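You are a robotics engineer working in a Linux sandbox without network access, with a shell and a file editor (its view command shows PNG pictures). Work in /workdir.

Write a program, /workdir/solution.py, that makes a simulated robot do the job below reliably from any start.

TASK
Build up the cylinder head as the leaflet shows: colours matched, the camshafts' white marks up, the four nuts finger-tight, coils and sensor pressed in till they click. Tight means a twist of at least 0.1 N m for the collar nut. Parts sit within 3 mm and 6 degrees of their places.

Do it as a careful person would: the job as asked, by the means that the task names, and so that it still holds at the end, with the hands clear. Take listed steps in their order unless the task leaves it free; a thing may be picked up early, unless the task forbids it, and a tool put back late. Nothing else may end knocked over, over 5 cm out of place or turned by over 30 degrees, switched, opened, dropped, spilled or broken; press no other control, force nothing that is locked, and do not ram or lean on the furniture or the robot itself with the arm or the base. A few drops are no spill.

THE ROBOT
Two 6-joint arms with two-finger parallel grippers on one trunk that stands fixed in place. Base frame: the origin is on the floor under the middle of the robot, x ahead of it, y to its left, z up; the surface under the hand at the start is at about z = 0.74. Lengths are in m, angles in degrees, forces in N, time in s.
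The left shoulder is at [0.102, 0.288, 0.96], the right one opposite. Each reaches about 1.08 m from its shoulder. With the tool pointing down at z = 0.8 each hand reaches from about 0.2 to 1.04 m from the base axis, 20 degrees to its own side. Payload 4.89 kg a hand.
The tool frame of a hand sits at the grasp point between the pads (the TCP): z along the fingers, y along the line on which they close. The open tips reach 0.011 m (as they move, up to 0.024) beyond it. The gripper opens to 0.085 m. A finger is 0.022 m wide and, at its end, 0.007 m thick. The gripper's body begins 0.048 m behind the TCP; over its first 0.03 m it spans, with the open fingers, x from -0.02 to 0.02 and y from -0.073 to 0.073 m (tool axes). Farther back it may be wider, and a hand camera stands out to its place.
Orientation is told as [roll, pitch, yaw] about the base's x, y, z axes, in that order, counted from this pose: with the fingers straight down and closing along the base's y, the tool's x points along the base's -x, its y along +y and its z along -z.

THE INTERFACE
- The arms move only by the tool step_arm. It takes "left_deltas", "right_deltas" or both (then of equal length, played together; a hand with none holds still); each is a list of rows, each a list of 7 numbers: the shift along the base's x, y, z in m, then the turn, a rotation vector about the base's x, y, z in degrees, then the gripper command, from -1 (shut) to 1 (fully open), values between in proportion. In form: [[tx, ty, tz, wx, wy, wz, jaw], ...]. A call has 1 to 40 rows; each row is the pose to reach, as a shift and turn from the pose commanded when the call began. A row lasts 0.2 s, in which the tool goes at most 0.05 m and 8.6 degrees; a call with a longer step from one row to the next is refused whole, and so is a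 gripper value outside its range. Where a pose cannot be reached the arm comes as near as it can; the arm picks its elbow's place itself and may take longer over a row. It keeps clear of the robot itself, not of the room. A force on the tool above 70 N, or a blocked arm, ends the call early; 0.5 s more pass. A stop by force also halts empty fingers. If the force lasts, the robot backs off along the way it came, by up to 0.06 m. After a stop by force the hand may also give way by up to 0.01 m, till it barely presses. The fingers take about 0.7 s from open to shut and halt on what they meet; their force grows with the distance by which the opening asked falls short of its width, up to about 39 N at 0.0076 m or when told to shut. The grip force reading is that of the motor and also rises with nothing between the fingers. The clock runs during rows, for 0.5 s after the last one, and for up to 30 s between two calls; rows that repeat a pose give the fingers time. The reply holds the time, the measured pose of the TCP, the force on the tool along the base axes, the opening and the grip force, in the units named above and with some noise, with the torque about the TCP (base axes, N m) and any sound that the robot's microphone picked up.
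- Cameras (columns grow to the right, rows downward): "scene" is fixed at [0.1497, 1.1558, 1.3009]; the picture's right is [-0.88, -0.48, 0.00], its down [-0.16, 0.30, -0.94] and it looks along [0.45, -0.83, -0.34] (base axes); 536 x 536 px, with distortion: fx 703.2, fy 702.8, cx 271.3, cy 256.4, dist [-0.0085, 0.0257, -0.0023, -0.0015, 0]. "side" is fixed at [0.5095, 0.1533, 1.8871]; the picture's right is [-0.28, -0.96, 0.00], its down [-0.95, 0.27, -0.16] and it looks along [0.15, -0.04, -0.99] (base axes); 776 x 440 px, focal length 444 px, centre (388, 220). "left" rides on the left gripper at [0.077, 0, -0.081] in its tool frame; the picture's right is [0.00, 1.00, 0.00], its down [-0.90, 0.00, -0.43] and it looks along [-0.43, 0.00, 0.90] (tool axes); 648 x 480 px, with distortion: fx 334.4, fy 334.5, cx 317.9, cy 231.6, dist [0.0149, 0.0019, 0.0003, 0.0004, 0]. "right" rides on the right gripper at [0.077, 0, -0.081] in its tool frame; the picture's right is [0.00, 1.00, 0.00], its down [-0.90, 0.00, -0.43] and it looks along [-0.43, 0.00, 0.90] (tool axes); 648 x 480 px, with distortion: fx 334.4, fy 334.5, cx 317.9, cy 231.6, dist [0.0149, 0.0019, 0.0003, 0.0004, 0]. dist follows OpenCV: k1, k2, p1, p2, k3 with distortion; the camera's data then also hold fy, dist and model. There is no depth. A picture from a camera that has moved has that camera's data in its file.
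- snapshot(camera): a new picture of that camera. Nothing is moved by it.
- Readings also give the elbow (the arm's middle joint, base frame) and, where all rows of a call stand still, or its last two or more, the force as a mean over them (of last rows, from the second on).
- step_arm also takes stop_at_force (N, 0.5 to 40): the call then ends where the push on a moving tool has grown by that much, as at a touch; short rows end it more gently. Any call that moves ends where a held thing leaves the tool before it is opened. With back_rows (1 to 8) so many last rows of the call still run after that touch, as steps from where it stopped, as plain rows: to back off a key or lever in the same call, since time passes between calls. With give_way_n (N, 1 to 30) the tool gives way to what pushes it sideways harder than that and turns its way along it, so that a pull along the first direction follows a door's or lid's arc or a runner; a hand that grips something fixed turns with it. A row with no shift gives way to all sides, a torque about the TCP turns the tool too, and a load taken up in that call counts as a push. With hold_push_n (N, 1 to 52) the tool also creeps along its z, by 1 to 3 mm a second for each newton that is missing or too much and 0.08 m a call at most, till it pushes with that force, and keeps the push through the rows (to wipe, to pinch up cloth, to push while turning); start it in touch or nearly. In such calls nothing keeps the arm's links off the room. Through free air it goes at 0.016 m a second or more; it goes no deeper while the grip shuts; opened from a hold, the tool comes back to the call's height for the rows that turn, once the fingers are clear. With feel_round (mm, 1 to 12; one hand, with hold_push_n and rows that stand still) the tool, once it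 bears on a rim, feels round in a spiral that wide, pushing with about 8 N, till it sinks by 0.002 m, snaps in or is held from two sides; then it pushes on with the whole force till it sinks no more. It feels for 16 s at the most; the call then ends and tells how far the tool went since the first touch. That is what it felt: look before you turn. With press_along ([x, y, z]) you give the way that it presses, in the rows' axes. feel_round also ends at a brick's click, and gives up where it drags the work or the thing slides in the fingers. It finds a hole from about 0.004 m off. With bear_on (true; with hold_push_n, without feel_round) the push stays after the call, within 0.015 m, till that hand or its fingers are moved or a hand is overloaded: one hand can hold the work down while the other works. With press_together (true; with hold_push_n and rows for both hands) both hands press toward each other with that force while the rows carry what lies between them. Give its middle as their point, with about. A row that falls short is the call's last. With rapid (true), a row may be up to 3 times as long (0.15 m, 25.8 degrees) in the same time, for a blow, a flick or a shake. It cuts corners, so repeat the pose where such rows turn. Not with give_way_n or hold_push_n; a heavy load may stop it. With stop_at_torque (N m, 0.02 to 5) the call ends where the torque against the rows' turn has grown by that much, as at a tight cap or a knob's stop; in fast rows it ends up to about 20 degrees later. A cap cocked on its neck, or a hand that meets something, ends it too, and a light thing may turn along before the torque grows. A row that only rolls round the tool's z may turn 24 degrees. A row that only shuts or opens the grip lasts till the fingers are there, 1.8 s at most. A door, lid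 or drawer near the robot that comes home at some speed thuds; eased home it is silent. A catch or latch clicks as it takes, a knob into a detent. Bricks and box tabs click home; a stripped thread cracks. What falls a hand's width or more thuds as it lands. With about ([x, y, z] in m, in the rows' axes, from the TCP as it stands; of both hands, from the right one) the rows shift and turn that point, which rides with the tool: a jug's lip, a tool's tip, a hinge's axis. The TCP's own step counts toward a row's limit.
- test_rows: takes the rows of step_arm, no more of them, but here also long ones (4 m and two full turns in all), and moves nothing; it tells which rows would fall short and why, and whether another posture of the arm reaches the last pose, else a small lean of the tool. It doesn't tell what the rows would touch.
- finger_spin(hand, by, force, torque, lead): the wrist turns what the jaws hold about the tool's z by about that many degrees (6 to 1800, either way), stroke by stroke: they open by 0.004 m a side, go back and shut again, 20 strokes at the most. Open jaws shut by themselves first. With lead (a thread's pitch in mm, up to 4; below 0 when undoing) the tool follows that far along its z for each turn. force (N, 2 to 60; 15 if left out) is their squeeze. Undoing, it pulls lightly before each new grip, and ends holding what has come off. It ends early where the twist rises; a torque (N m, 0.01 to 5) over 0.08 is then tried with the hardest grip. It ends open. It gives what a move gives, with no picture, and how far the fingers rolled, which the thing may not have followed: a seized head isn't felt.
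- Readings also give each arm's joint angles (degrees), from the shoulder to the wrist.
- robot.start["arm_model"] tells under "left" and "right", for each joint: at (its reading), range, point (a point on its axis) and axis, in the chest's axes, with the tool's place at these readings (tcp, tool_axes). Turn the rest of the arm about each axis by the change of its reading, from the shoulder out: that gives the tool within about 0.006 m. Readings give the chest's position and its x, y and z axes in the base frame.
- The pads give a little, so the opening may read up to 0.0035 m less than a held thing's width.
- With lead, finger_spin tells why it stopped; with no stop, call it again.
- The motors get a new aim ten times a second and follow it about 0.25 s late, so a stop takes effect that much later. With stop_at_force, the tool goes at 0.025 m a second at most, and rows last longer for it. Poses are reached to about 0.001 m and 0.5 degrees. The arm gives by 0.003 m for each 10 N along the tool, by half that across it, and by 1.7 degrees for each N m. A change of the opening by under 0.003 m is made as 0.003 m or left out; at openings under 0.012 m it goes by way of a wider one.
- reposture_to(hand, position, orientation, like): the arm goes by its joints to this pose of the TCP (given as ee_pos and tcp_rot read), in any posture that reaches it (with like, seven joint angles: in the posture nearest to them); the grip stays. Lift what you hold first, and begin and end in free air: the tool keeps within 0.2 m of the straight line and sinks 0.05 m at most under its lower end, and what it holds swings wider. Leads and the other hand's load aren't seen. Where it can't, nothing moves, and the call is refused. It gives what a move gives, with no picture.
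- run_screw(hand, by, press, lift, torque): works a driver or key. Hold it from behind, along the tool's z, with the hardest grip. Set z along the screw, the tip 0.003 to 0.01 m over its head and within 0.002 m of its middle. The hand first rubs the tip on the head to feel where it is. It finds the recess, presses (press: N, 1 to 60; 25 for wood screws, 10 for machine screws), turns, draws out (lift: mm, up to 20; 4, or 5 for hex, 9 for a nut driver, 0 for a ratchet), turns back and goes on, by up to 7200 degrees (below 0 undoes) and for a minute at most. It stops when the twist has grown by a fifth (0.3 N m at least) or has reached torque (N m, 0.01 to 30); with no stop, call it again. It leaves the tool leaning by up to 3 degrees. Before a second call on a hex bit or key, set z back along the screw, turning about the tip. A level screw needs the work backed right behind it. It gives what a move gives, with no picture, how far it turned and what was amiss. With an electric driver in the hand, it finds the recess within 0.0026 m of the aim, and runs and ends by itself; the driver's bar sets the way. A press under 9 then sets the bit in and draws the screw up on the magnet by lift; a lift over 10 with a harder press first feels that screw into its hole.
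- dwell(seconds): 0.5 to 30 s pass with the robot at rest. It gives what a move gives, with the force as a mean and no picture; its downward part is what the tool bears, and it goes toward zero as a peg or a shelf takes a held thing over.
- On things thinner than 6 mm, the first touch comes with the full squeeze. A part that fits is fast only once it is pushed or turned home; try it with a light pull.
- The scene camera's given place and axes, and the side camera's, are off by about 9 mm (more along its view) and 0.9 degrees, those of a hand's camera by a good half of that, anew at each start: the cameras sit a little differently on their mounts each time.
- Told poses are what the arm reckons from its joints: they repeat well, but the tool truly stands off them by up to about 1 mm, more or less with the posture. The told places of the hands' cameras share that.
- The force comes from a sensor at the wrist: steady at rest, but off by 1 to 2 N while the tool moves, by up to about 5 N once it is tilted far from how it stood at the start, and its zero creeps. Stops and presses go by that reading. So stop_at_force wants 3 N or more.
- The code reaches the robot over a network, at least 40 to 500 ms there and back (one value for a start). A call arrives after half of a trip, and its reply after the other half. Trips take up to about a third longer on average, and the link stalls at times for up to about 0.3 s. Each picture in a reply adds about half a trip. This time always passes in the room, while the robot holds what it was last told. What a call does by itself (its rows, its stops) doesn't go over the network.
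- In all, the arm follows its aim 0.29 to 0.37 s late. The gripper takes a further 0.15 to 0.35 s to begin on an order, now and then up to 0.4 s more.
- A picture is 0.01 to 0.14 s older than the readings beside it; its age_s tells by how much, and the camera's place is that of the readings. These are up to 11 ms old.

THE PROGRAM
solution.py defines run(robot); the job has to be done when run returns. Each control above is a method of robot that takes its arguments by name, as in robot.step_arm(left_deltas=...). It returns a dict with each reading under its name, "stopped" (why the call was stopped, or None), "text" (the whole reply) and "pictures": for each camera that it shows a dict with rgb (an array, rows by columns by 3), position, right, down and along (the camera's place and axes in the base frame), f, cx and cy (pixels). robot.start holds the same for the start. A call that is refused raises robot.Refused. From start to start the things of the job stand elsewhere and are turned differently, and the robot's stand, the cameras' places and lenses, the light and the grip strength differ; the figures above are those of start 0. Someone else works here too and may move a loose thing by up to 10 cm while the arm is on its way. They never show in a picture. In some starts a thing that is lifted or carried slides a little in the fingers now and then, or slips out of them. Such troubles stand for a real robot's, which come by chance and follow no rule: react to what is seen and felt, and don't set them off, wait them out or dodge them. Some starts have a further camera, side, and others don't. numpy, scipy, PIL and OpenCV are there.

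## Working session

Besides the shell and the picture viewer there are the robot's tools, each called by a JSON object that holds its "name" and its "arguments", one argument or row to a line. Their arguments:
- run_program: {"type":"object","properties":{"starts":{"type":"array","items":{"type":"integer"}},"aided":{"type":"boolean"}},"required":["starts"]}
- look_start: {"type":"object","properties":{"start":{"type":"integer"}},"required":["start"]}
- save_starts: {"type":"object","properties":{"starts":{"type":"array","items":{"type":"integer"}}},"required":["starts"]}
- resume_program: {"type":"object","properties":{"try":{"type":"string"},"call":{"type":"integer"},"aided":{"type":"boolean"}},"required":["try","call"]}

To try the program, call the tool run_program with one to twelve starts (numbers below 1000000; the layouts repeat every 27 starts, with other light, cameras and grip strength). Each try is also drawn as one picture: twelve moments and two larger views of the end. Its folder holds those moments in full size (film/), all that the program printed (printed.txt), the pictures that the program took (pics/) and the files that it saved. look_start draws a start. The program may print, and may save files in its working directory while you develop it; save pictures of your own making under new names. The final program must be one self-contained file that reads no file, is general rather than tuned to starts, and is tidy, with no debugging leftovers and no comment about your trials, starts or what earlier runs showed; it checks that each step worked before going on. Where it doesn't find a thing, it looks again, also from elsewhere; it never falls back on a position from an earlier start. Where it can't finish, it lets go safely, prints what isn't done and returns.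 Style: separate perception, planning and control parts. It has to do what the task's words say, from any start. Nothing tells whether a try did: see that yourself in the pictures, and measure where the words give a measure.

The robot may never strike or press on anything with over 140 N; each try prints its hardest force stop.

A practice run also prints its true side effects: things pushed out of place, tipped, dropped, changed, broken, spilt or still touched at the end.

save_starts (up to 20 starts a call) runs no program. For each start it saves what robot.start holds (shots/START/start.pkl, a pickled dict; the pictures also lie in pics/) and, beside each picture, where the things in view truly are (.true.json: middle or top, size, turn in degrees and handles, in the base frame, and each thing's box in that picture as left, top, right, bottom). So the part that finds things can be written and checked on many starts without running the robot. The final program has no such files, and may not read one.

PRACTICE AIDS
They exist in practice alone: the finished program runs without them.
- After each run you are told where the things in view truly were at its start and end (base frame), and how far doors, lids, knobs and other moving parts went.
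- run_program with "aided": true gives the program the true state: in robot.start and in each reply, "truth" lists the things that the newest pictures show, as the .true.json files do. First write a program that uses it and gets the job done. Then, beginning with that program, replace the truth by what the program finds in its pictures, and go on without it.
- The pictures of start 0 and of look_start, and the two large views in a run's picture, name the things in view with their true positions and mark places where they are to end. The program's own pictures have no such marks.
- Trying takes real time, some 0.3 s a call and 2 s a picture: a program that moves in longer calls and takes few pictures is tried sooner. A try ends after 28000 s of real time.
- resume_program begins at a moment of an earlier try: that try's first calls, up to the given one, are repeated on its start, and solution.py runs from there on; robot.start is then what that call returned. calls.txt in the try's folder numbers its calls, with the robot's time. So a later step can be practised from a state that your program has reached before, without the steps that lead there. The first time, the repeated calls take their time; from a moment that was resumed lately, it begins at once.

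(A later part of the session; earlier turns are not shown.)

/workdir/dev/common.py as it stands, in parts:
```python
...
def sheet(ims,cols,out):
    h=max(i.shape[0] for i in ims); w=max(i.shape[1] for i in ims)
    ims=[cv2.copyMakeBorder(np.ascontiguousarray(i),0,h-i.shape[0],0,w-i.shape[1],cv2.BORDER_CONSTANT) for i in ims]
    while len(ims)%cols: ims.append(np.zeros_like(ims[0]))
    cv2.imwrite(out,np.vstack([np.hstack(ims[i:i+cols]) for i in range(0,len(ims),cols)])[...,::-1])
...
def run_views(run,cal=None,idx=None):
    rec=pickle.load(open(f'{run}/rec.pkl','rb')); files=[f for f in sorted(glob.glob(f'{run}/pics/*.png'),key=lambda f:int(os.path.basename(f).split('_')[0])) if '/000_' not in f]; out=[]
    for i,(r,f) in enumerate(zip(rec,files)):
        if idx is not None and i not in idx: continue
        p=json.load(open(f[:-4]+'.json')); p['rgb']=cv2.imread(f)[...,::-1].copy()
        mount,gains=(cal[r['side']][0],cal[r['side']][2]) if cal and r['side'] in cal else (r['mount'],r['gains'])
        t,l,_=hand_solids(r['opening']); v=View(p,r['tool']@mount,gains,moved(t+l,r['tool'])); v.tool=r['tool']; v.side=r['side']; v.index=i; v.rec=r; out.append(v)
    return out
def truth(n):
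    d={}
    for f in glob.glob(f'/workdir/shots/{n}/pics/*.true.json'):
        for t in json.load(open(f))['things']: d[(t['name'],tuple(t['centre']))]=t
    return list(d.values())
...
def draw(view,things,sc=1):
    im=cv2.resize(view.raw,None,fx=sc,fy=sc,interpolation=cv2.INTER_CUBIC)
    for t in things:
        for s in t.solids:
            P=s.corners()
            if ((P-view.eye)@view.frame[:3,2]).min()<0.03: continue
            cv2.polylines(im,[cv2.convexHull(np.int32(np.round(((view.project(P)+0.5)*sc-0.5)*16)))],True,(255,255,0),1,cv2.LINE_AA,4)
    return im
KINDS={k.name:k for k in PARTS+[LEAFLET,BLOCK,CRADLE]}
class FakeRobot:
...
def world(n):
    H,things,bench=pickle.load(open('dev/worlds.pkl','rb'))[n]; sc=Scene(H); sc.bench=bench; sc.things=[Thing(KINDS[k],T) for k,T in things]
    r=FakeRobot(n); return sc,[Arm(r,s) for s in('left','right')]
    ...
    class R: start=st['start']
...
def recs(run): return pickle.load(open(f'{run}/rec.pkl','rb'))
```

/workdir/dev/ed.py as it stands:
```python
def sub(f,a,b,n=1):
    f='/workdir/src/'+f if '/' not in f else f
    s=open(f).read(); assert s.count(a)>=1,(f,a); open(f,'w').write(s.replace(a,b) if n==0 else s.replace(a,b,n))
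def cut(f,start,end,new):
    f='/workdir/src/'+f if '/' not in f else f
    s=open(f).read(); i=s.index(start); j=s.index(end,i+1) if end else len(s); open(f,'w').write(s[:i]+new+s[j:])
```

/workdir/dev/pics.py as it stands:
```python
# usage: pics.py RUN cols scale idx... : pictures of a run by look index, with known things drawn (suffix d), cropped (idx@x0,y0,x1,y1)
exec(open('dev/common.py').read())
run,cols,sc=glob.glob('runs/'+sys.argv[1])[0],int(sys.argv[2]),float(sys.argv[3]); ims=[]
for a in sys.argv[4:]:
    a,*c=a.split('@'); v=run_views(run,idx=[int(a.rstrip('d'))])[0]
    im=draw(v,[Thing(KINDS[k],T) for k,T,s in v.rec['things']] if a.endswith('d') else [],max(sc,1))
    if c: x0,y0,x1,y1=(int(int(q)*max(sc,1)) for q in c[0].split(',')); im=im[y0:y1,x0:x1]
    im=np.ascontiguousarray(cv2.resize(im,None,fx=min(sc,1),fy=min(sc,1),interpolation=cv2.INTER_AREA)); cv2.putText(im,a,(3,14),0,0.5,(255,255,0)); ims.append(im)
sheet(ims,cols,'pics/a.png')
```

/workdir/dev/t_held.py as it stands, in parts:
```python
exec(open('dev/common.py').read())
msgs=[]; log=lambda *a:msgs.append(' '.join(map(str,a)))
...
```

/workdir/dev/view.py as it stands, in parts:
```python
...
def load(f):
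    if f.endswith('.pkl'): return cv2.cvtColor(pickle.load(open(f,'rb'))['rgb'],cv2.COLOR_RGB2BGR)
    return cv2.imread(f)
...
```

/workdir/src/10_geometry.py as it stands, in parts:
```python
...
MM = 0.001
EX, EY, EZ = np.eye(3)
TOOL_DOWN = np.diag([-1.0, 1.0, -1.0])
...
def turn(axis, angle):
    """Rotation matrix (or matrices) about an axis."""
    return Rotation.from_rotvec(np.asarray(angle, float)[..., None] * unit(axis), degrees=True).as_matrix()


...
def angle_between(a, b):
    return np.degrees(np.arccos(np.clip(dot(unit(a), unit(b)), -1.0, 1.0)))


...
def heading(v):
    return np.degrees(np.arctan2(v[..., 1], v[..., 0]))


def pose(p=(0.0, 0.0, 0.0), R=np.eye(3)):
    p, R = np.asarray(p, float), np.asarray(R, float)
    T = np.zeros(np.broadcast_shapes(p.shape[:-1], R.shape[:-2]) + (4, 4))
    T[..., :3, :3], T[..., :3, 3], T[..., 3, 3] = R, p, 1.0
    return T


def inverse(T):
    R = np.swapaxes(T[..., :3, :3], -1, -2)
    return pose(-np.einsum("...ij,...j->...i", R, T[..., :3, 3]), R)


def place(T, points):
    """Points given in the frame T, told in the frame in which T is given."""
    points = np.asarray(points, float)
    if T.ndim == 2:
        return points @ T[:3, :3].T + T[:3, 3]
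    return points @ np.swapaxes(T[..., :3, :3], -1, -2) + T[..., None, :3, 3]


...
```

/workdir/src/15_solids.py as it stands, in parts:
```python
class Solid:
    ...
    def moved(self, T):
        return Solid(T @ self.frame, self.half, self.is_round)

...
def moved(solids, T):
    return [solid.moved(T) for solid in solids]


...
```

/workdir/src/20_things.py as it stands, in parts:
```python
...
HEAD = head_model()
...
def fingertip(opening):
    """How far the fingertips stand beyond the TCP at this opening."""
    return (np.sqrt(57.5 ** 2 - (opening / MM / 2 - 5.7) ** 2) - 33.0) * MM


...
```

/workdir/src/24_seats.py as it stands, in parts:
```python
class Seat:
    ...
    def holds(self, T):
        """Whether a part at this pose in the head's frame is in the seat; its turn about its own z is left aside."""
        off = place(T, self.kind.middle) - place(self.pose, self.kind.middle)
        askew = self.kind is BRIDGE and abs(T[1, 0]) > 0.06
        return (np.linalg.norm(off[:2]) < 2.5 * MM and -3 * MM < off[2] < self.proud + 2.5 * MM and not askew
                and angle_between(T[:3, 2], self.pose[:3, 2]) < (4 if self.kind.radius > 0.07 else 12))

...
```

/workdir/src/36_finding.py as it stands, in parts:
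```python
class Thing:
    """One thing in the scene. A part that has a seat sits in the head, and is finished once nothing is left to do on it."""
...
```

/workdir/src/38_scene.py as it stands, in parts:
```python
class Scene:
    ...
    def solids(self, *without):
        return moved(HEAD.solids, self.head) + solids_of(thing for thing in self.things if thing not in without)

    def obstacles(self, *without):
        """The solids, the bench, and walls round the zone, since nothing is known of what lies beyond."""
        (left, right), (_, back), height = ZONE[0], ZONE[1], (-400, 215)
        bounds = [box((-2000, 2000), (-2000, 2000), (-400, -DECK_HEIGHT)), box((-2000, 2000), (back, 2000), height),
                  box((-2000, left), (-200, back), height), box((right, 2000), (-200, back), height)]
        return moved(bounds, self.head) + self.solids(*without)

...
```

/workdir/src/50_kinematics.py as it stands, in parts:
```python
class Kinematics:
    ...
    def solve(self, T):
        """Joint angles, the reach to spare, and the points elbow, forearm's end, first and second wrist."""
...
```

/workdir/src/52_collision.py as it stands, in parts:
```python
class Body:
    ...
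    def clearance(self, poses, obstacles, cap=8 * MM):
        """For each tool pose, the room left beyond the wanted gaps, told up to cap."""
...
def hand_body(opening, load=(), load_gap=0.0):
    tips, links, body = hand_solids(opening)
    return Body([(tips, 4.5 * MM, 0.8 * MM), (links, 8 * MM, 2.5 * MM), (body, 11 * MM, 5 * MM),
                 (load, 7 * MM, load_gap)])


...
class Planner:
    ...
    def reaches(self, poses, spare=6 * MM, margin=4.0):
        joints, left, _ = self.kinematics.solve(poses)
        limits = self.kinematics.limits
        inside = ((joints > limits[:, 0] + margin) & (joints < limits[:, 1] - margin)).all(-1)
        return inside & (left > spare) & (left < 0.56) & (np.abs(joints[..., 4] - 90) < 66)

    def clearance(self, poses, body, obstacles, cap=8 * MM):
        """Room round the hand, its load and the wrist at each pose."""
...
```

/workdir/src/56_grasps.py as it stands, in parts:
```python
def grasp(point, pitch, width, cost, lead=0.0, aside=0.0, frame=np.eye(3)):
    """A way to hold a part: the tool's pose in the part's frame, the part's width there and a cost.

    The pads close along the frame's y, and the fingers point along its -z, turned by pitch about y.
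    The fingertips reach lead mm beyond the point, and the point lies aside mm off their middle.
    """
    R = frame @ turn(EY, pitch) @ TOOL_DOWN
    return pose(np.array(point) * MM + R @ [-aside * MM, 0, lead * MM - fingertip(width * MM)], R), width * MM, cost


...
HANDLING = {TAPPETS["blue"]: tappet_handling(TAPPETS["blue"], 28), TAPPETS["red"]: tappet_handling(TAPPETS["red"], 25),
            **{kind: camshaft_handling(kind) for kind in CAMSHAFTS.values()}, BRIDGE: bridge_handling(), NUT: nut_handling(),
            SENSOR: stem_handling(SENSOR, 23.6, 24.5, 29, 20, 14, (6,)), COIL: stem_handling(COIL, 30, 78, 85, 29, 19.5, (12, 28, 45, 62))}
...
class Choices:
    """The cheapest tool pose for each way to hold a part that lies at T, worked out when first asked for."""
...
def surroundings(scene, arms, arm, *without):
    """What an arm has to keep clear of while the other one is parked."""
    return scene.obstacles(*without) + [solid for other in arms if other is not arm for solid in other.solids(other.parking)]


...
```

```bash
cd /workdir && python3 dev/pics.py 015_start2 3 0.7 335 338 353 354 355 356; sed -n '/^\[1125 /,/^\[1141 /p' runs/015_start2/log.txt | sed -E 's/ +/ /g' | cut -c1-190 | head -30
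```

```text
[1125 2992.8] . look left 353
[1125 2992.8] in hand [-0.3 -0.08 0.08 0.1 -1.49 -0.05] q 0.32 108 7
[1125 2992.8] SLID [-0.77 -0.05 0.53] [-0.05 -9.71 0.04] 0.76 106 54
[1125 2992.8] ODD: no low way
[1126 2995.3] . l 4 [756.2 -64.6 914.5] [ 0. -20.4 -29.8] F [-0.3 0. -1.4] T [ 0.02 -0.07 0.05] w 29.6 41.0 
[1127 2995.3] . look left 354
[1127 2995.3] in hand [ 0.08 -0.03 0.05 0.03 -0.18 -0.01] q 0.64 106 41
[1127 2995.3] head seen off by [-0.14 0.05 0.05]
[1128 2997.2] . l 2 [756.5 -64.7 908.9] [ -0.1 -20.5 -29.8] F [ 0.1 -0.4 -0.5] T [0.08 0.04 0.06] w 29.6 40.9 
[1129 3001.7] . l 18 {'stop_at_force': 6.0} [756.8 -65. 878.5] [ 0. -20. -29.8] F [ 0.4 -1.1 1.4] T [0.15 0.02 0.08] w 29.6 41.4 stopped in row 18 (left hand): the force on the tool changed 
[1129 3001.7] lowered [ 0.28 -0.13 1.08] [ 0.4 -1.1 1.4]
[1130 3003.1] . l 1 [756.7 -65. 878.4] [ 0. -20. -29.8] F [ 0.3 -1. 0.8] T [0.15 0.05 0.08] w 35.9 0.0 
[1131 3004.9] . l 5 [756.4 -64.8 923.4] [ 0. -20. -29.8] F [ 0.3 -0.4 -0.1] T [0.08 0.02 0.05] w 35.9 0.0 
[1132 3004.9] . look left 355
[1132 3004.9] sits coil 2 1 0.64 85 34 [3] [ 0.15 -0.02 -0.46 0.21 0.67 -0. ]
[1133 3007.0] . l 5 [765.3 -70. 914. ] [ -0.2 -0.2 -30. ] F [1. 0. 0.] T [0.04 0.11 0.04] w 0.0 32.7 
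[1134 3008.2] . l 2 [765.4 -70. 914. ] [ -0.2 -0.2 -30. ] F [ 1.3 -0.2 0. ] T [0.06 0.15 0.04] w 0.0 33.5 
[1135 3010.6] . l 9 {'stop_at_force': 4} [765.2 -69.9 903.4] [ -0.2 -0.2 -30. ] F [ 0.4 -0.2 0.4] T [0.05 0.03 0.02] w 0.0 33.6 stopped in row 9 (left hand): the force on the tool changed by
[1135 3010.6] touched [-0.02 0.02 0.98]
[1136 3012.0] . l 3 {'hold_push_n': 18, 'press_along': [0, 0, -1]} [765.3 -70.1 903.1] [ -0.2 -0.4 -30. ] F [-0.3 0.3 17.2] T [0.09 0.18 0.03] w 0.0 30.5 
[1137 3013.4] . l 3 {'hold_push_n': 28, 'press_along': [0, 0, -1]} [765.5 -70.1 903. ] [ -0.1 -0.6 -30. ] F [-0.5 0.4 27.3] T [0.13 0.23 0.03] w 0.0 30.9 
[1138 3014.8] . l 3 {'hold_push_n': 38, 'press_along': [0, 0, -1]} [765.3 -70.3 902.1] [ 0. -0.7 -30. ] F [-1.6 1.6 35.8] T [0.08 0.35 0.03] w 0.0 31.2 heard: snap
[1138 3014.8] pressed 38 True [ 0.08 -0.38 -0.32]
[1139 3016.6] . l 5 [765. -70.2 931.2] [ 0. -0.2 -30. ] F [ 0.3 -0.3 -0.9] T [0.06 0.02 0.02] w 0.0 33.0 
[1140 3019.4] . l 7 [760. 47. 963.8] [-26.5 -9.2 -18.1] F [ 0.6 -0.9 -0.4] T [ 0.08 0.06 -0.04] w 85.1 0.0 
[1141 3019.4] . look left 356
```

View /workdir/pics/a.png

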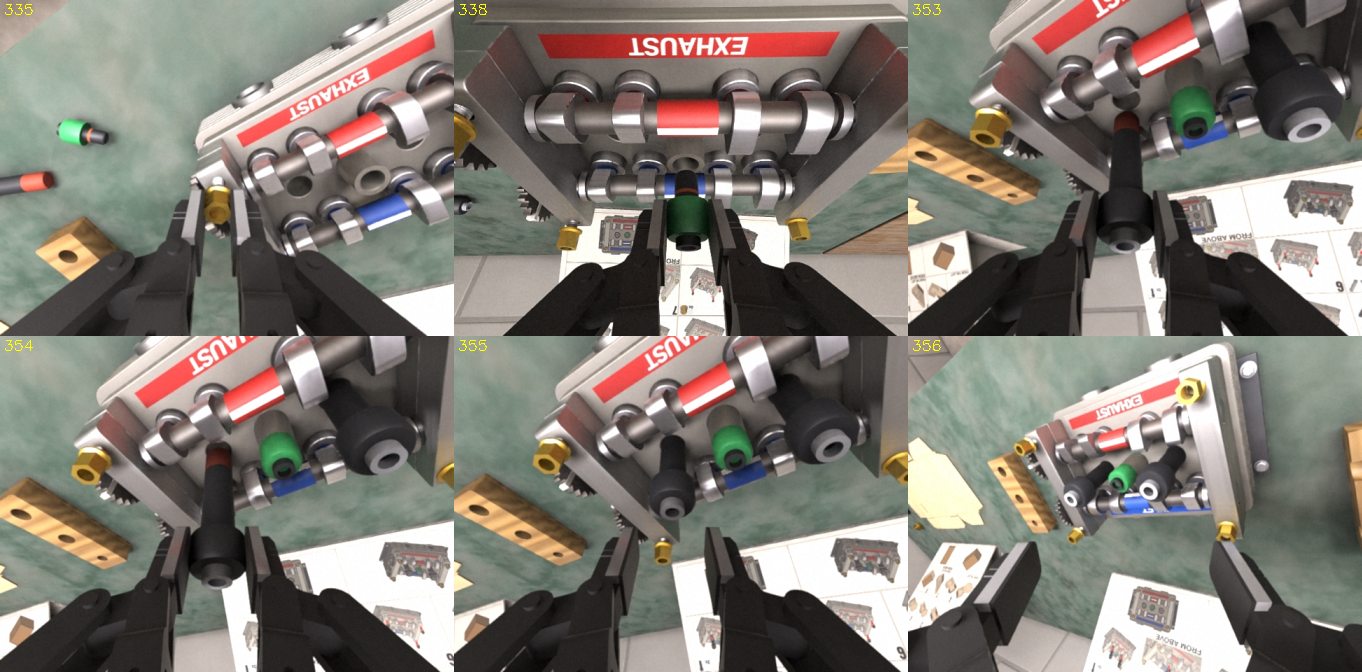

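```bash
cd /workdir && cat > /tmp/t6.py <<'E'
exec(open('dev/common.py').read())
ims=[]
for s,call in ((5,350),(5,2372),(5,2500),(3,3089),(3,3780),(3,2640)):
    run=f'runs/015_start{s}'; R=recs(run); i=min(range(len(R)),key=lambda i:abs(R[i]['call']-call)); v=run_views(run,idx=[i])[0]
    im=draw(v,[Thing(KINDS[k],T) for k,T,s_ in v.rec['things'] if not s_ and k not in('leaflet','cradle','block')]); cv2.putText(im,f'{s} {i} {R[i]["call"]}',(3,20),0,0.7,(255,255,0),2); ims.append(cv2.resize(im,None,fx=.7,fy=.7,interpolation=cv2.INTER_AREA))
sheet(ims,3,'pics/a.png')
E
python3 /tmp/t6.py; ls pics/none*; python3 dev/sum.py -v 015_start3 | grep -m2 -E '#(red camshaft|bridge 2)' | sed -E 's/TROUBLE a was not where it had been//g; s/<[0-9]+> (CANDIDATE|DROPPED)[^<]*//g' | cut -c1-1500
```

```text
pics/none_10_nut4.png
pics/none_14_nut4.png
pics/none_15_bridge2.png
 #red camshaft: <2398> FORCED DROP at height 105 <2410> FOUND red camshaft [724 48 793] [-0.9 -0.05 0.44] None <2410>  <2414> == left cost 7.6 final False lean 48 35 to [-0.17 -0.98 0.08] <2429> == left cost 8.8 final False lean 27 50 to [-0.17 -0.98 0.08] <2454> FOUND red camshaft [702 144 758] [0.29 -0.95 0.08] None <2454>  <2458> == left cost 4.9 final False lean 25 21 to [0.9 -0.42 0.08] <2473> == right cost 6.1 final False lean 24 29 to [0.9 -0.42 0.08] <2500> FOUND red camshaft [728 141 759] [-0.99 -0.11 0.08] None <2500>  <2504> TROUBLE a can't be taken <2508> TROUBLE a can't be taken <2512> TROUBLE a can't be taken <2516> TROUBLE a can't be taken <2520> TROUBLE a can't be taken <2524> TROUBLE a can't be taken <2528> TROUBLE a can't be taken <2528> GAVE UP the could not be fitted: a can't be taken
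 #bridge 2: <2572> == 2 right cost 5.2 final False lean 15 12 to [0. 0. 1.] <2579> SLID [-6.04 0.32 4.27] [0.55 0.03 1.11] 0.73 74 36 <2589> TROUBLE a has moved <2598>  w 27 0.0 heard: thud <2600> FORCED DROP at height 129 <2611> FOUND bridge [770 -291 749] [-1. 0. -0.01] None <2611>  <2615> == 2 right cost 7.8 final False lean 50 40 to [0. -1. 0.] <2622> SLID [4.58 0.03 8.23] [-0.06 12 0.29] 0.73 32 15 <2624> SLID [1.03 -0.04 5.91] [-0.21 0.95 0.06] 0.83 31 18 <2634> == 2 right cost 4.8 final False lean 65 24 to [0. 0. 1.] <2647> FOUND bridge [583 -32 748] [1. 0. -0.02] None <2647>  <2652> == 2 right cost 11 final False lean 40 50 to [0. 1. 0.] <2668> == 2 right cost 7.4 final False lean 40 40 to [0. 1. 0.] <2672> MISSED None 0.0 0.02 <2697> FOUND bridge [825 -117 809] [0.98 -0.04 0.2] None <2697>  <2730> FOUND bridge [1007 -242 757] [0.95 0.01 -0.3] None <2730>  <2794> FOUND bridge [695 -126 798] [-0.24 -0.05 0.97] None <2794>  <2796> == 2 right cost 9.7 final False lean 9 12 to [0. 0. 1.] <2798> TROUBLE a has moved <2800> == 2 right cost 10 final False lean 9 12 to [0. 0. 1.] <2804> MISSED None 0.0 0.02 <2893> TROUBLE a can't be found <2915> FOUND bridge [822 -117 808] [-0.3 0.01 0.95] None <2915> TROUBLE a had to be looked for <2982> FOUND bridge [806 -428 780] [0.14 -0.01 -0.99] None <2982>  <3082> TROUBLE a can't be found <3082> GAVE UP the 2 could not be fitted: a can't be found
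```

View /workdir/pics/a.png

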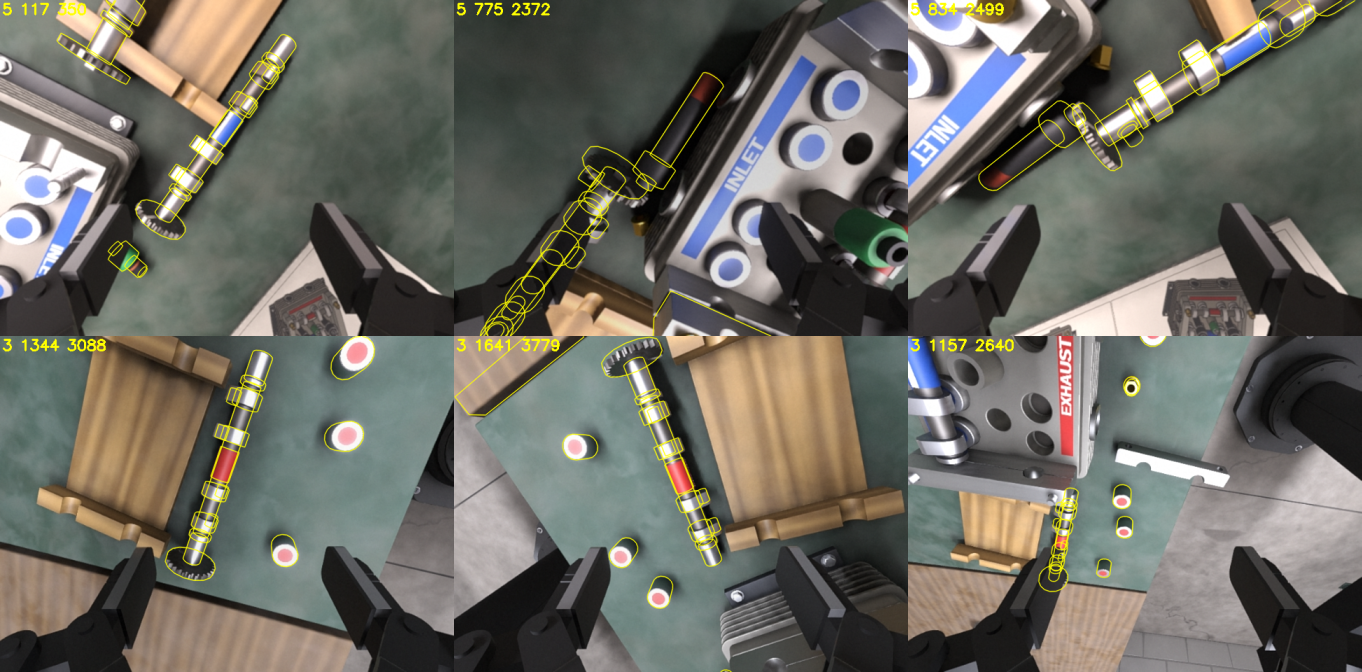

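```bash
cd /workdir && cat dev/t_none.py dev/t_plan.py; python3 - <<'E'
import cv2,numpy as np
ims=[cv2.imread(f'/workdir/pics/none_{n}.png') for n in('10_nut4','14_nut4','15_bridge2')]; print([i.shape for i in ims])
ims=[cv2.resize(i,None,fx=460/i.shape[1],fy=460/i.shape[1],interpolation=cv2.INTER_AREA) for i in ims]
cv2.imwrite('/workdir/pics/a.png',np.hstack(ims))
E
```

```text
exec(open('dev/common.py').read())
for f in sorted(glob.glob('/tmp/none_*.pkl')):
    if 'nut' in f or 'cam' in f: continue
    H,things,bench,i,n=pickle.load(open(f,'rb')); sc,arms=world(n); sc.things=[Thing(KINDS[k],T) for k,T,s in things]; th=sc.things[i]; t0=time.time(); o=[]
    for a in arms:
        c=Choices(a,th.kind,th.pose,surroundings(sc,arms,a,th),True); h=c.handling
        r=[(h.costs[s]+c[s][0],s) for s in range(len(h.costs))]; b=min(r)
        o.append((a.side,round(b[0],1),int(np.isfinite([x[0] for x in r]).sum()),h.costs[b[1]].round(1),round(angle_between(c[b[1]][2][:3,2],-EZ)),round((c[b[1]][3]-h.widths[b[1]])*1000)))
    print(f[10:-4],*[' '.join(map(str,x)) for x in o],round(time.time()-t0,1),sep=' | ')
exec(open('dev/common.py').read())
def topdown(sc,th,R=0.16,px=320,title=''):
    im=np.full((px,px,3),255,np.uint8); c=th.middle
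    f=lambda P:np.int32(np.stack([px/2-(P[:,1]-c[1])/R*px/2,px/2-(P[:,0]-c[0])/R*px/2],-1))
    for s in sc.solids():
        cv2.polylines(im,[cv2.convexHull(f(s.corners()))],True,(0,0,0),1)
    for s in th.solids: cv2.fillConvexPoly(im,cv2.convexHull(f(s.corners())),(255,0,0))
    cv2.putText(im,title,(3,14),0,0.45,(0,0,255)); return im
for n in map(int,sys.argv[1:]):
    sc,arms=world(n); out=[]; t0=time.time()
    job=Job.__new__(Job); job.scene,job.arms,job.active=sc,arms,None
    for seat in SEATS:
        if not sc.loose(seat.kind): continue
        txt=''
        for k in range(5):
            th,m=job.next_part(seat)
            if m is None:
                txt+='NONE'
                cv2.imwrite(f'pics/none_{n:02d}_{seat.name.replace(" ","")}.png',topdown(sc,th,title=f'{n} {seat.name} {(th.middle*1000).round()}')[...,::-1])
                pickle.dump((sc.head,[(t.kind.name,t.pose,t.seat and t.seat.name) for t in sc.things],sc.bench,sc.things.index(th),n),open(f'/tmp/none_{n:02d}_{seat.name.replace(" ","")}.pkl','wb'))
                sc.things.remove(th); break
            final=th.kind is seat.kind and np.linalg.norm(m.goal[:3,3]-(sc.head@seat.pose)[:3,3])<1e-3; th.pose=m.goal
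            txt+=('' if th.kind is seat.kind else f'[{th.kind.name}]')+f"{m.arm.side[0]}{m.cost:.1f}({angle_between(m.take[:3,2],-EZ):.0f}>{angle_between((m.goal@m.hold)[:3,2],-EZ):.0f})"
            if final: th.seat=seat; break
            txt+='+'
        if '+' in txt or 'NONE' in txt or m.cost>3.5: out.append(seat.name[0]+seat.name.split()[-1][0]+':'+txt)
    print(n,round(time.time()-t0),' '.join(out),flush=True)
[(320, 320, 3), (320, 320, 3), (320, 320, 3)]
```

View /workdir/pics/a.png

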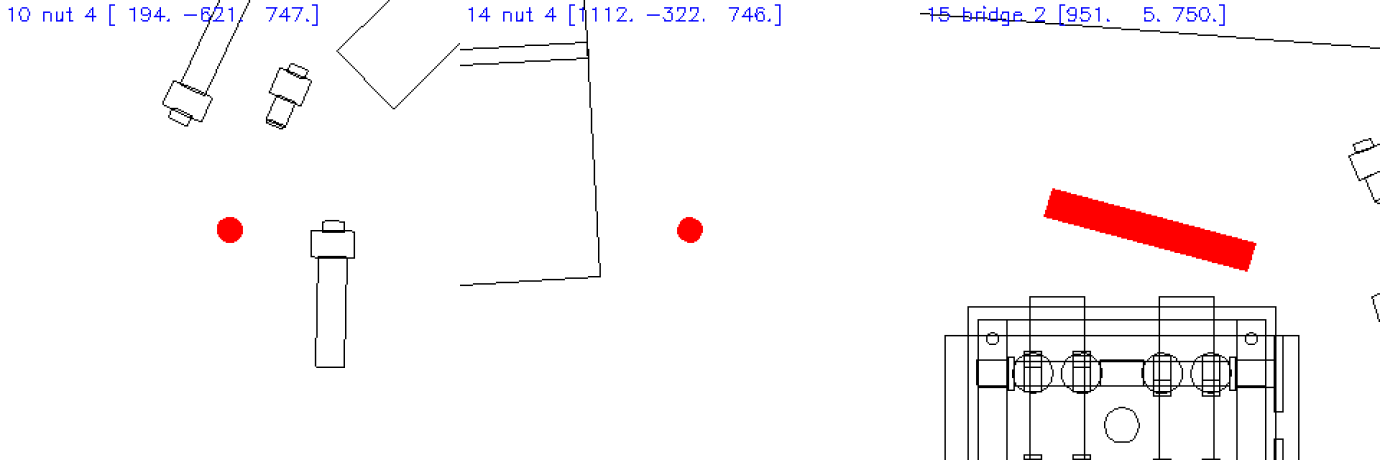

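```bash
cd /workdir && cat > dev/t_none.py <<'E'
exec(open('dev/common.py').read())
for f in sorted(glob.glob('/tmp/none_*.pkl')):
    H,things,bench,i,n=pickle.load(open(f,'rb')); sc,arms=world(n); sc.things=[Thing(KINDS[k],T) for k,T,s in things]; th=sc.things[i]; t0=time.time()
    if n not in (10,14,15): continue
    print(f,'local',place(inverse(H),th.middle)*1000,'head',H[:3,3],heading(H[:3,0]))
    for a in arms:
        obs=surroundings(sc,arms,a,th); c=Choices(a,th.kind,th.pose,obs,True); h=c.handling
        r=[(h.costs[s]+c[s][0],s) for s in range(len(h.costs))]; b=min(r)
        P=(th.pose@h.spins[:,None]@h.holds).reshape(-1,4,4); P=P[angle_between(P[:,:3,2],-EZ)<66]; j,sp,_=a.kinematics.solve(P); ok=a.planner.reaches(P)
        print(' ',a.side,'best',round(b[0],1),'n',len(P),'reach',ok.sum(),'spare',sp.max().round(3),'free',(a.planner.clearance(P[ok],hand_body(round(h.widths[0]+.009,3)),obs)>0).sum() if ok.any() else 0, 'free w/o arm',(a.planner.clearance(P[ok],hand_body(round(h.widths[0]+.009,3)),sc.obstacles(th))>0).sum() if ok.any() else 0,'free w/o walls',(a.planner.clearance(P[ok],hand_body(round(h.widths[0]+.009,3)),sc.obstacles(th)[:1]+sc.solids(th))>0).sum() if ok.any() else 0)
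E
ls /tmp/none_*; python3 dev/t_none.py; python3 -c "
exec(open('dev/common.py').read())
for n in (10,14):
  print(n,[t['centre'] for t in truth(n) if 'nut' in t['name']])
sc,arms=world(10); print(arms[1].kinematics.limits)"
```

```text
/tmp/none_10_nut4.pkl
/tmp/none_14_nut4.pkl
/tmp/none_15_bridge2.pkl
/tmp/none_10_nut4.pkl local [ 327.47 -188.75  -58.75] head [ 0.56 -0.52  0.81] -134.99129719858638
  left best inf n 408 reach 19 spare 0.044 free 0 free w/o arm 0 free w/o walls 0
  right best inf n 408 reach 43 spare 0.802 free 0 free w/o arm 0 free w/o walls 0
/tmp/none_14_nut4.pkl local [347.45 297.03 -58.97] head [0.81 0.02 0.81] -89.93602240843526
  left best inf n 408 reach 0 spare -0.194 free 0 free w/o arm 0 free w/o walls 0
  right best inf n 408 reach 15 spare 0.037 free 0 free w/o arm 0 free w/o walls 0
/tmp/none_15_bridge2.pkl local [ 19.53 135.78 -55.91] head [0.81 0.02 0.81] -89.98624361366151
  left best inf n 364 reach 0 spare -0.04 free 0 free w/o arm 0 free w/o walls 0
  right best inf n 364 reach 78 spare 0.078 free 0 free w/o arm 0 free w/o walls 0
10 [[0.689, -0.553, 0.747], [0.287, -0.786, 0.747], [0.468, -0.418, 0.747], [0.193, -0.621, 0.747]]
14 [[0.721, -0.239, 0.747], [0.682, -0.254, 0.747], [0.698, -0.049, 0.747], [1.112, -0.323, 0.747]]
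[[-170.  170.]
 [ -95.  112.]
 [   2.  164.]
 [ -66.  273.]
 [-170.  170.]
 [-175.  175.]]
```

```bash
cd /workdir && cat > /tmp/t7.py <<'E'
exec(open('dev/common.py').read())
for f in sorted(glob.glob('/tmp/none_*.pkl')):
    H,things,bench,i,n=pickle.load(open(f,'rb')); sc,arms=world(n); sc.things=[Thing(KINDS[k],T) for k,T,s in things]; th=sc.things[i]; a=arms[1]; h=HANDLING[th.kind]
    print(n,'up',th.pose[2,:3],'z',th.pose[2,3]-sc.level,a.kinematics.upper,a.kinematics.fore,a.kinematics.tool_length,a.kinematics.wrist_link,a.kinematics.offset)
    P=(th.pose@h.spins[:,None]@h.holds).reshape(-1,4,4); P=P[angle_between(P[:,:3,2],-EZ)<66]; j,sp,_=a.kinematics.solve(P); L=a.kinematics.limits
    print(' lim',((j>L[:,0]+4)&(j<L[:,1]-4)).sum(0),'spare',(sp>.006).sum(),(sp<.56).sum(),'j5',(np.abs(j[:,4]-90)<66).sum(),len(P))
    ok=a.planner.reaches(P); P=P[ok]; B=hand_body(round(h.widths[0]+.009,3)); print(' leans',np.unique(angle_between(P[:,:3,2],-EZ).round()))
    named=[('bench',sc.obstacles()[:1]),('head',moved(HEAD.solids,H))]+[(t.kind.name,t.solids) for t in sc.things]
    for nm,o in named:
        c=B.clearance(P,o); c2=a.planner.clearance(P,B,o)
        if (c2<0).any(): print('  ',nm,'hand blocked',(c<0).sum(),'all',(c2<0).sum(),'of',len(P),'best',c2.max().round(4))
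E
python3 /tmp/t7.py
```

```text
10 up [ 0. -0.  1.] z 0.0002468893456331056 0.424991483397467 0.3919552857205431 0.24209592999983717 0.10002236753914599 0.13403668057125656
 lim [396 368 136 400 408 379] spare 408 54 j5 408 408
 leans [36. 46. 56.]
   bench hand blocked 43 all 43 of 43 best -0.0024
   head hand blocked 0 all 2 of 43 best 0.008
   coil hand blocked 7 all 7 of 43 best 0.008
   bridge hand blocked 0 all 2 of 43 best 0.008
   sensor hand blocked 2 all 2 of 43 best 0.008
   red camshaft hand blocked 0 all 2 of 43 best 0.008
   coil hand blocked 18 all 18 of 43 best 0.008
   block hand blocked 6 all 6 of 43 best 0.008
14 up [-0.  0.  1.] z 3.457617541779978e-05 0.4250033989831277 0.3920636874252609 0.2419785800031432 0.10006757292414067 0.13397405477299457
 lim [408 408  22 408 408 385] spare 20 408 j5 408 408
 leans [36. 46. 56.]
   bench hand blocked 15 all 15 of 15 best -0.0026
   block hand blocked 0 all 4 of 15 best 0.008
15 up [-0.01  0.    1.  ] z 9.256364014520457e-05 0.42502236107468966 0.39196810390900033 0.2419692699987708 0.0999925367859483 0.1340183146364922
 lim [364 364  96 364 364 364] spare 78 364 j5 364 364
 leans [12. 20. 24. 36. 40. 50.]
   head hand blocked 78 all 78 of 78 best -0.0046
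   blue camshaft hand blocked 44 all 46 of 78 best 0.008
   block hand blocked 5 all 5 of 78 best 0.008
   coil hand blocked 0 all 10 of 78 best 0.008
```

```bash
cd /workdir && python3 - <<'E'
exec(open('dev/ed.py').read())
sub('56_grasps.py','R @ [-aside * MM, 0, lead','R @ [aside * MM, 0, lead')
E
cat > /tmp/t8.py <<'E'
exec(open('dev/common.py').read())
H,things,bench,i,n=pickle.load(open('/tmp/none_15_bridge2.pkl','rb')); sc,arms=world(n); sc.things=[Thing(KINDS[k],T) for k,T,s in things]; th=sc.things[i]; h=HANDLING[th.kind]
for a in arms:
    print(a.kinematics.shoulder, a.kinematics.solve(pose(th.middle+0.02*EZ,TOOL_DOWN))[1])
a=arms[1]; obs=surroundings(sc,arms,a,th); out=[]
for style in range(84):
    width=h.widths[style]; pads = pose((fingertip(width) - 4 * MM) * EZ); sk=np.arange(-32,33,4.); skews = pads @ pose(R=turn(EX, sk)) @ inverse(pads)
    for sp in h.spins:
        P=th.pose@sp@h.holds[style]@skews; spare=a.kinematics.solve(P)[1]; c=a.planner.clearance(P,hand_body(0.027),obs+th.solids)
        for k in range(len(sk)): out.append((min(spare[k]-.006,c[k]),spare[k],c[k],sk[k],style,angle_between(P[k,:3,2],-EZ),*(P[k,:3,3]*1000)))
out.sort(reverse=True); print(np.array(out[:6])*[1000,1000,1000,1,1,1,1,1,1])
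E
python3 /tmp/t8.py; python3 dev/t_none.py | grep -v local
```

```text
[0.06 0.42 0.96] -0.05751545658153867
[ 0.06 -0.42  0.96] -0.06224647801366823
[[ -1.34   4.66   0.78   0.    15.    35.92 958.31  35.15 778.74]
 [ -1.82   5.03  -1.82  -4.    12.    36.06 953.69  12.6  778.74]
 [ -1.86   5.77  -1.86   4.    33.    24.31 952.09  17.59 779.26]
 [ -1.94   4.95  -1.94  -4.    13.    36.06 953.72  12.59 774.44]
 [ -2.22   7.18  -2.22   4.    19.    36.17 960.9   50.01 774.37]
 [ -2.25   7.35  -2.25   4.    18.    36.17 960.86  50.03 778.67]]
  left best 7.8 n 408 reach 15 spare 0.039 free 3 free w/o arm 11 free w/o walls 11
  right best 3.4 n 408 reach 42 spare 0.799 free 20 free w/o arm 20 free w/o walls 29
  left best inf n 408 reach 0 spare -0.199 free 0 free w/o arm 0 free w/o walls 0
  right best 5.8 n 408 reach 12 spare 0.032 free 1 free w/o arm 1 free w/o walls 7
  left best inf n 364 reach 0 spare -0.04 free 0 free w/o arm 0 free w/o walls 0
  right best inf n 364 reach 78 spare 0.078 free 0 free w/o arm 0 free w/o walls 0
```

```bash
cd /workdir && wc -l src/*.py dev/*.py && cat build.sh && cat dev/harness.py
```

```text
   103 src/10_geometry.py
   133 src/15_solids.py
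    90 src/17_outlines.py
    72 src/20_things.py
   140 src/22_parts.py
    36 src/24_seats.py
   173 src/30_vision.py
    37 src/32_tints.py
    70 src/34_head.py
   227 src/36_finding.py
   116 src/37_fallen.py
   147 src/38_scene.py
    55 src/50_kinematics.py
   149 src/52_collision.py
    70 src/53_carrying.py
    38 src/54_views.py
   278 src/56_grasps.py
   122 src/60_arm.py
   177 src/70_lookout.py
   348 src/80_job.py
     5 dev/add_worlds.py
    66 dev/boot.py
   116 dev/common.py
    19 dev/e1.py
    31 dev/e2.py
     6 dev/ed.py
    85 dev/harness.py
    15 dev/m_cam.py
     7 dev/m_fing.py
     6 dev/m_head0.py
    59 dev/m_head1.py
    38 dev/m_head2.py
    16 dev/m_head3.py
    15 dev/m_parts0.py
    40 dev/m_parts1.py
    20 dev/m_parts2.py
    13 dev/mk_worlds.py
     9 dev/pics.py
    24 dev/sum.py
    27 dev/t_carry.py
    20 dev/t_col.py
    14 dev/t_find.py
     7 dev/t_head.py
    11 dev/t_held.py
    24 dev/t_kin.py
    13 dev/t_mount.py
    10 dev/t_none.py
    27 dev/t_plan.py
    16 dev/t_roll.py
    12 dev/t_tint.py
    19 dev/view.py
    18 dev/x1.py
    34 dev/x2.py
    40 dev/xlib.py
  3463 total
#!/bin/bash
# usage: build.sh [STOP seat] [RESUME state file] [extra file]
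cd /workdir; cat src/*.py $3 dev/harness.py > solution.py
echo "_STOP = '$1'; _RESUME = '$2'; _SPINS = '$SPINS'; _DROPS = '$DROPS'; _CAP = '$CAP'" >> solution.py
python3 -c "import ast;ast.parse(open('solution.py').read())"
[ -n "$2" ] && python3 -c "import pickle;print('call',pickle.load(open('$2','rb'))['call'])"; true


# ---- development harness ----
import pickle as _pk, time as _tm, traceback as _tb, os as _os
np.set_printoptions(precision=2, suppress=True, linewidth=220)
_LOG = open('log.txt', 'w'); _REC = []; _T0 = _tm.time(); _NOW = [0.0, 0]
def log(*a): print(f'[{_NOW[1]:3d} {_NOW[0]:6.1f}]', *a, file=_LOG, flush=True)
class _Robot:
    def __init__(s, r): s._r = r; s.start = r.start; s.Refused = r.Refused; s.truth = r.start.get('truth'); s.last = r.start
    def __getattr__(s, name):
        f = getattr(s._r, name)
        def call(**kw):
            if _tm.time() - _T0 > float(globals().get('_CAP') or 2400): raise SystemExit('time cap')
            try: rep = f(**kw)
            except s.Refused as e:
                _NOW[1] += 1; log('    . REFUSED', name, e); raise
            _NOW[1] += 1; _NOW[0] = rep.get('time_s', _NOW[0]); s.last = rep; s.truth = rep.get('truth') or s.truth
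            if name not in ('snapshot', 'test_rows'):
                h = kw.get('hand') or ('left' if 'left_deltas' in kw else 'right' if 'right_deltas' in kw else (_JOB[0].active or _JOB[0].arms[0]).side)
                extra = [l for l in rep['text'].split('\n') if l and not l.startswith(('time_s', 'left_', 'right_', 'chest', 'left joints', 'right joints'))]
                rows = kw.get(h + '_deltas')
                log('    .', name.replace('step_arm', ''), h[0], len(rows) if rows else '', {k: (np.round(v, 2).tolist()) for k, v in kw.items() if 'deltas' not in k and k != 'hand'} or '', (np.array(rep[h + '_ee_pos']) * 1000).round(1), np.array(rep[h + '_tcp_rot']), 'F', np.array(rep[h + '_force']), 'T', np.array(rep[h + '_ft_torque']), 'w', round(rep[h + '_grip_width'] * 1000, 1), rep[h + '_finger_force'], ' | '.join(extra))
            return rep
        return call
_look = Arm.look
def _look2(self):
    v = _look(self); v.index = len(_REC); j = _JOB[0]
    _REC.append(dict(side=self.side, tool=self.pose, opening=self.opening, mount=self.mount, gains=self.gains, call=_NOW[1], head=j.scene and j.scene.head, hold=j.hold if j.held else None, held=j.held and j.held.kind.name,
                     things=[(t.kind.name, t.pose, t.seat and t.seat.name) for t in j.scene.things if t is not j.held] if j.scene else [], truth=j.robot.truth))
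    _pk.dump(_REC, open('rec.pkl', 'wb')); log('    . look', self.side, v.index)
    return v
Arm.look = _look2
_JOB = [None]; _init = Job.__init__; _fill = Job.fill; _survey = Job.survey
_KINDS = {k.name: k for k in PARTS + [LEAFLET, BLOCK, CRADLE]}
def _init2(self, robot): _JOB[0] = self; _init(self, robot)
def _save(j, name):
    _pk.dump(dict(call=_NOW[1], start=j.robot.start, head=j.scene.head, bench=j.scene.bench, active=j.active and j.active.side, used=[a.side for a in j.arms],
                  things=[(t.kind.name, t.pose, t.seat and t.seat.name) for t in j.scene.things],
                  arms={a.side: dict(mount=a.mount, gains=a.gains, offset=a.offset, asked=a.asked, pose=a.pose, aim=a.aim, opening=a.opening) for a in j.all_arms}), open(f'state_{name}.pkl', 'wb'))
def _fill2(self, seat):
    if self.is_done(seat): return
    _save(self, seat.name.replace(' ', '')); log('#### STATE before', seat.name, 'call', _NOW[1], 'real', round(_tm.time() - _T0))
    if seat.name == globals().get('_STOP'): raise SystemExit('stop')
    if not globals().get('_DROPS'): return _fill(self, seat)
    _LEFT[0] = 1
    try: _fill(self, seat)
    except Trouble as t: log('GAVE UP', t)
def _survey2(self):
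    if not globals().get('_RESUME'):
        _survey(self); log('found', {k: k2.count - self.scene.missing(k2) for k, k2 in _KINDS.items() if self.scene.missing(k2)} or 'all', 'head', self.scene.head[:3, 3] * 1000, [a.offset * 1000 for a in self.arms]); return
    st = _STATE; seats = {s.name: s for s in SEATS}; _NOW[1] = st['call']
    self.scene = Scene(st['head']); self.scene.bench = st['bench']; self.unknown = []
    for k, T, s in st['things']:
        self.scene.things.append(Thing(_KINDS[k], T)); self.scene.things[-1].seat = seats.get(s); self.scene.things[-1].finished = bool(s)
    for a in self.all_arms:
        a.__dict__.update(st['arms'][a.side]); a.aim = st['arms'][a.side].get('aim', a.pose)
        if a.side == st['active']: self.active = a
    self.arms = [a for a in self.all_arms if a.side in st['used']]
_spin = Job.screw_down; _SPUN = [0]; _LEFT = [0]; _RNG = [None]
def _spin2(self, thing):
    _SPUN[0] += 1
    if _SPUN[0] <= int(globals().get('_SPINS') or 4): return _spin(self, thing)
    self.active.spin(150); log('spin skipped'); self.active.grip(0.021); self.active.rise(0.045); thing.finished = True
_travel = Job.travel
def _travel2(self, arm, target, *without, opening=None, hold=1, way=None):
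    if way is not None and _LEFT[0] and len(way) > 8:
        _RNG[0] = _RNG[0] or np.random.default_rng(int(self.robot.start['pictures']['left']['rgb'].sum()) + _NOW[1])
        high = (way[:, 2, 3] - way[0, 2, 3] > 0.02) * 4.0 + 1; high[:3] = 0; i = _RNG[0].choice(len(way), p=high / high.sum())
        if _RNG[0].random() < float(_DROPS) and (self.held.kind.name not in ('blue tappet', 'red tappet') or _RNG[0].random() < 0.5):
            _LEFT[0] = 0; arm.follow(way[:max(i - 3, 1)]); arm.follow(way[max(i - 3, 1):i + 1], arm.opening + 0.007); arm.rise(0.03); arm.grip(0.0)
            log('FORCED DROP', self.held.kind.name, 'at height', round((place(way[i] @ inverse(self.hold), self.held.kind.skin)[:, 2].min() - self.scene.level) * 1000)); raise Trouble('forced')
        _LEFT[0] = 0
    return _travel(self, arm, target, *without, opening=opening, hold=hold, way=way)
Job.travel = _travel2
Job.screw_down = _spin2
Job.__init__, Job.fill, Job.survey = _init2, _fill2, _survey2
_run = run
def run(robot):
    global _STATE
    r = _Robot(robot)
    if globals().get('_RESUME'): _STATE = _pk.load(open(_RESUME, 'rb')); r.start = _STATE['start']
    try: _run(r)
    except BaseException:
        log(_tb.format_exc()); print(_tb.format_exc().strip().split(chr(10))[-1])
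    log('real time', round(_tm.time() - _T0), 'cpu', round(_tm.process_time()))
```

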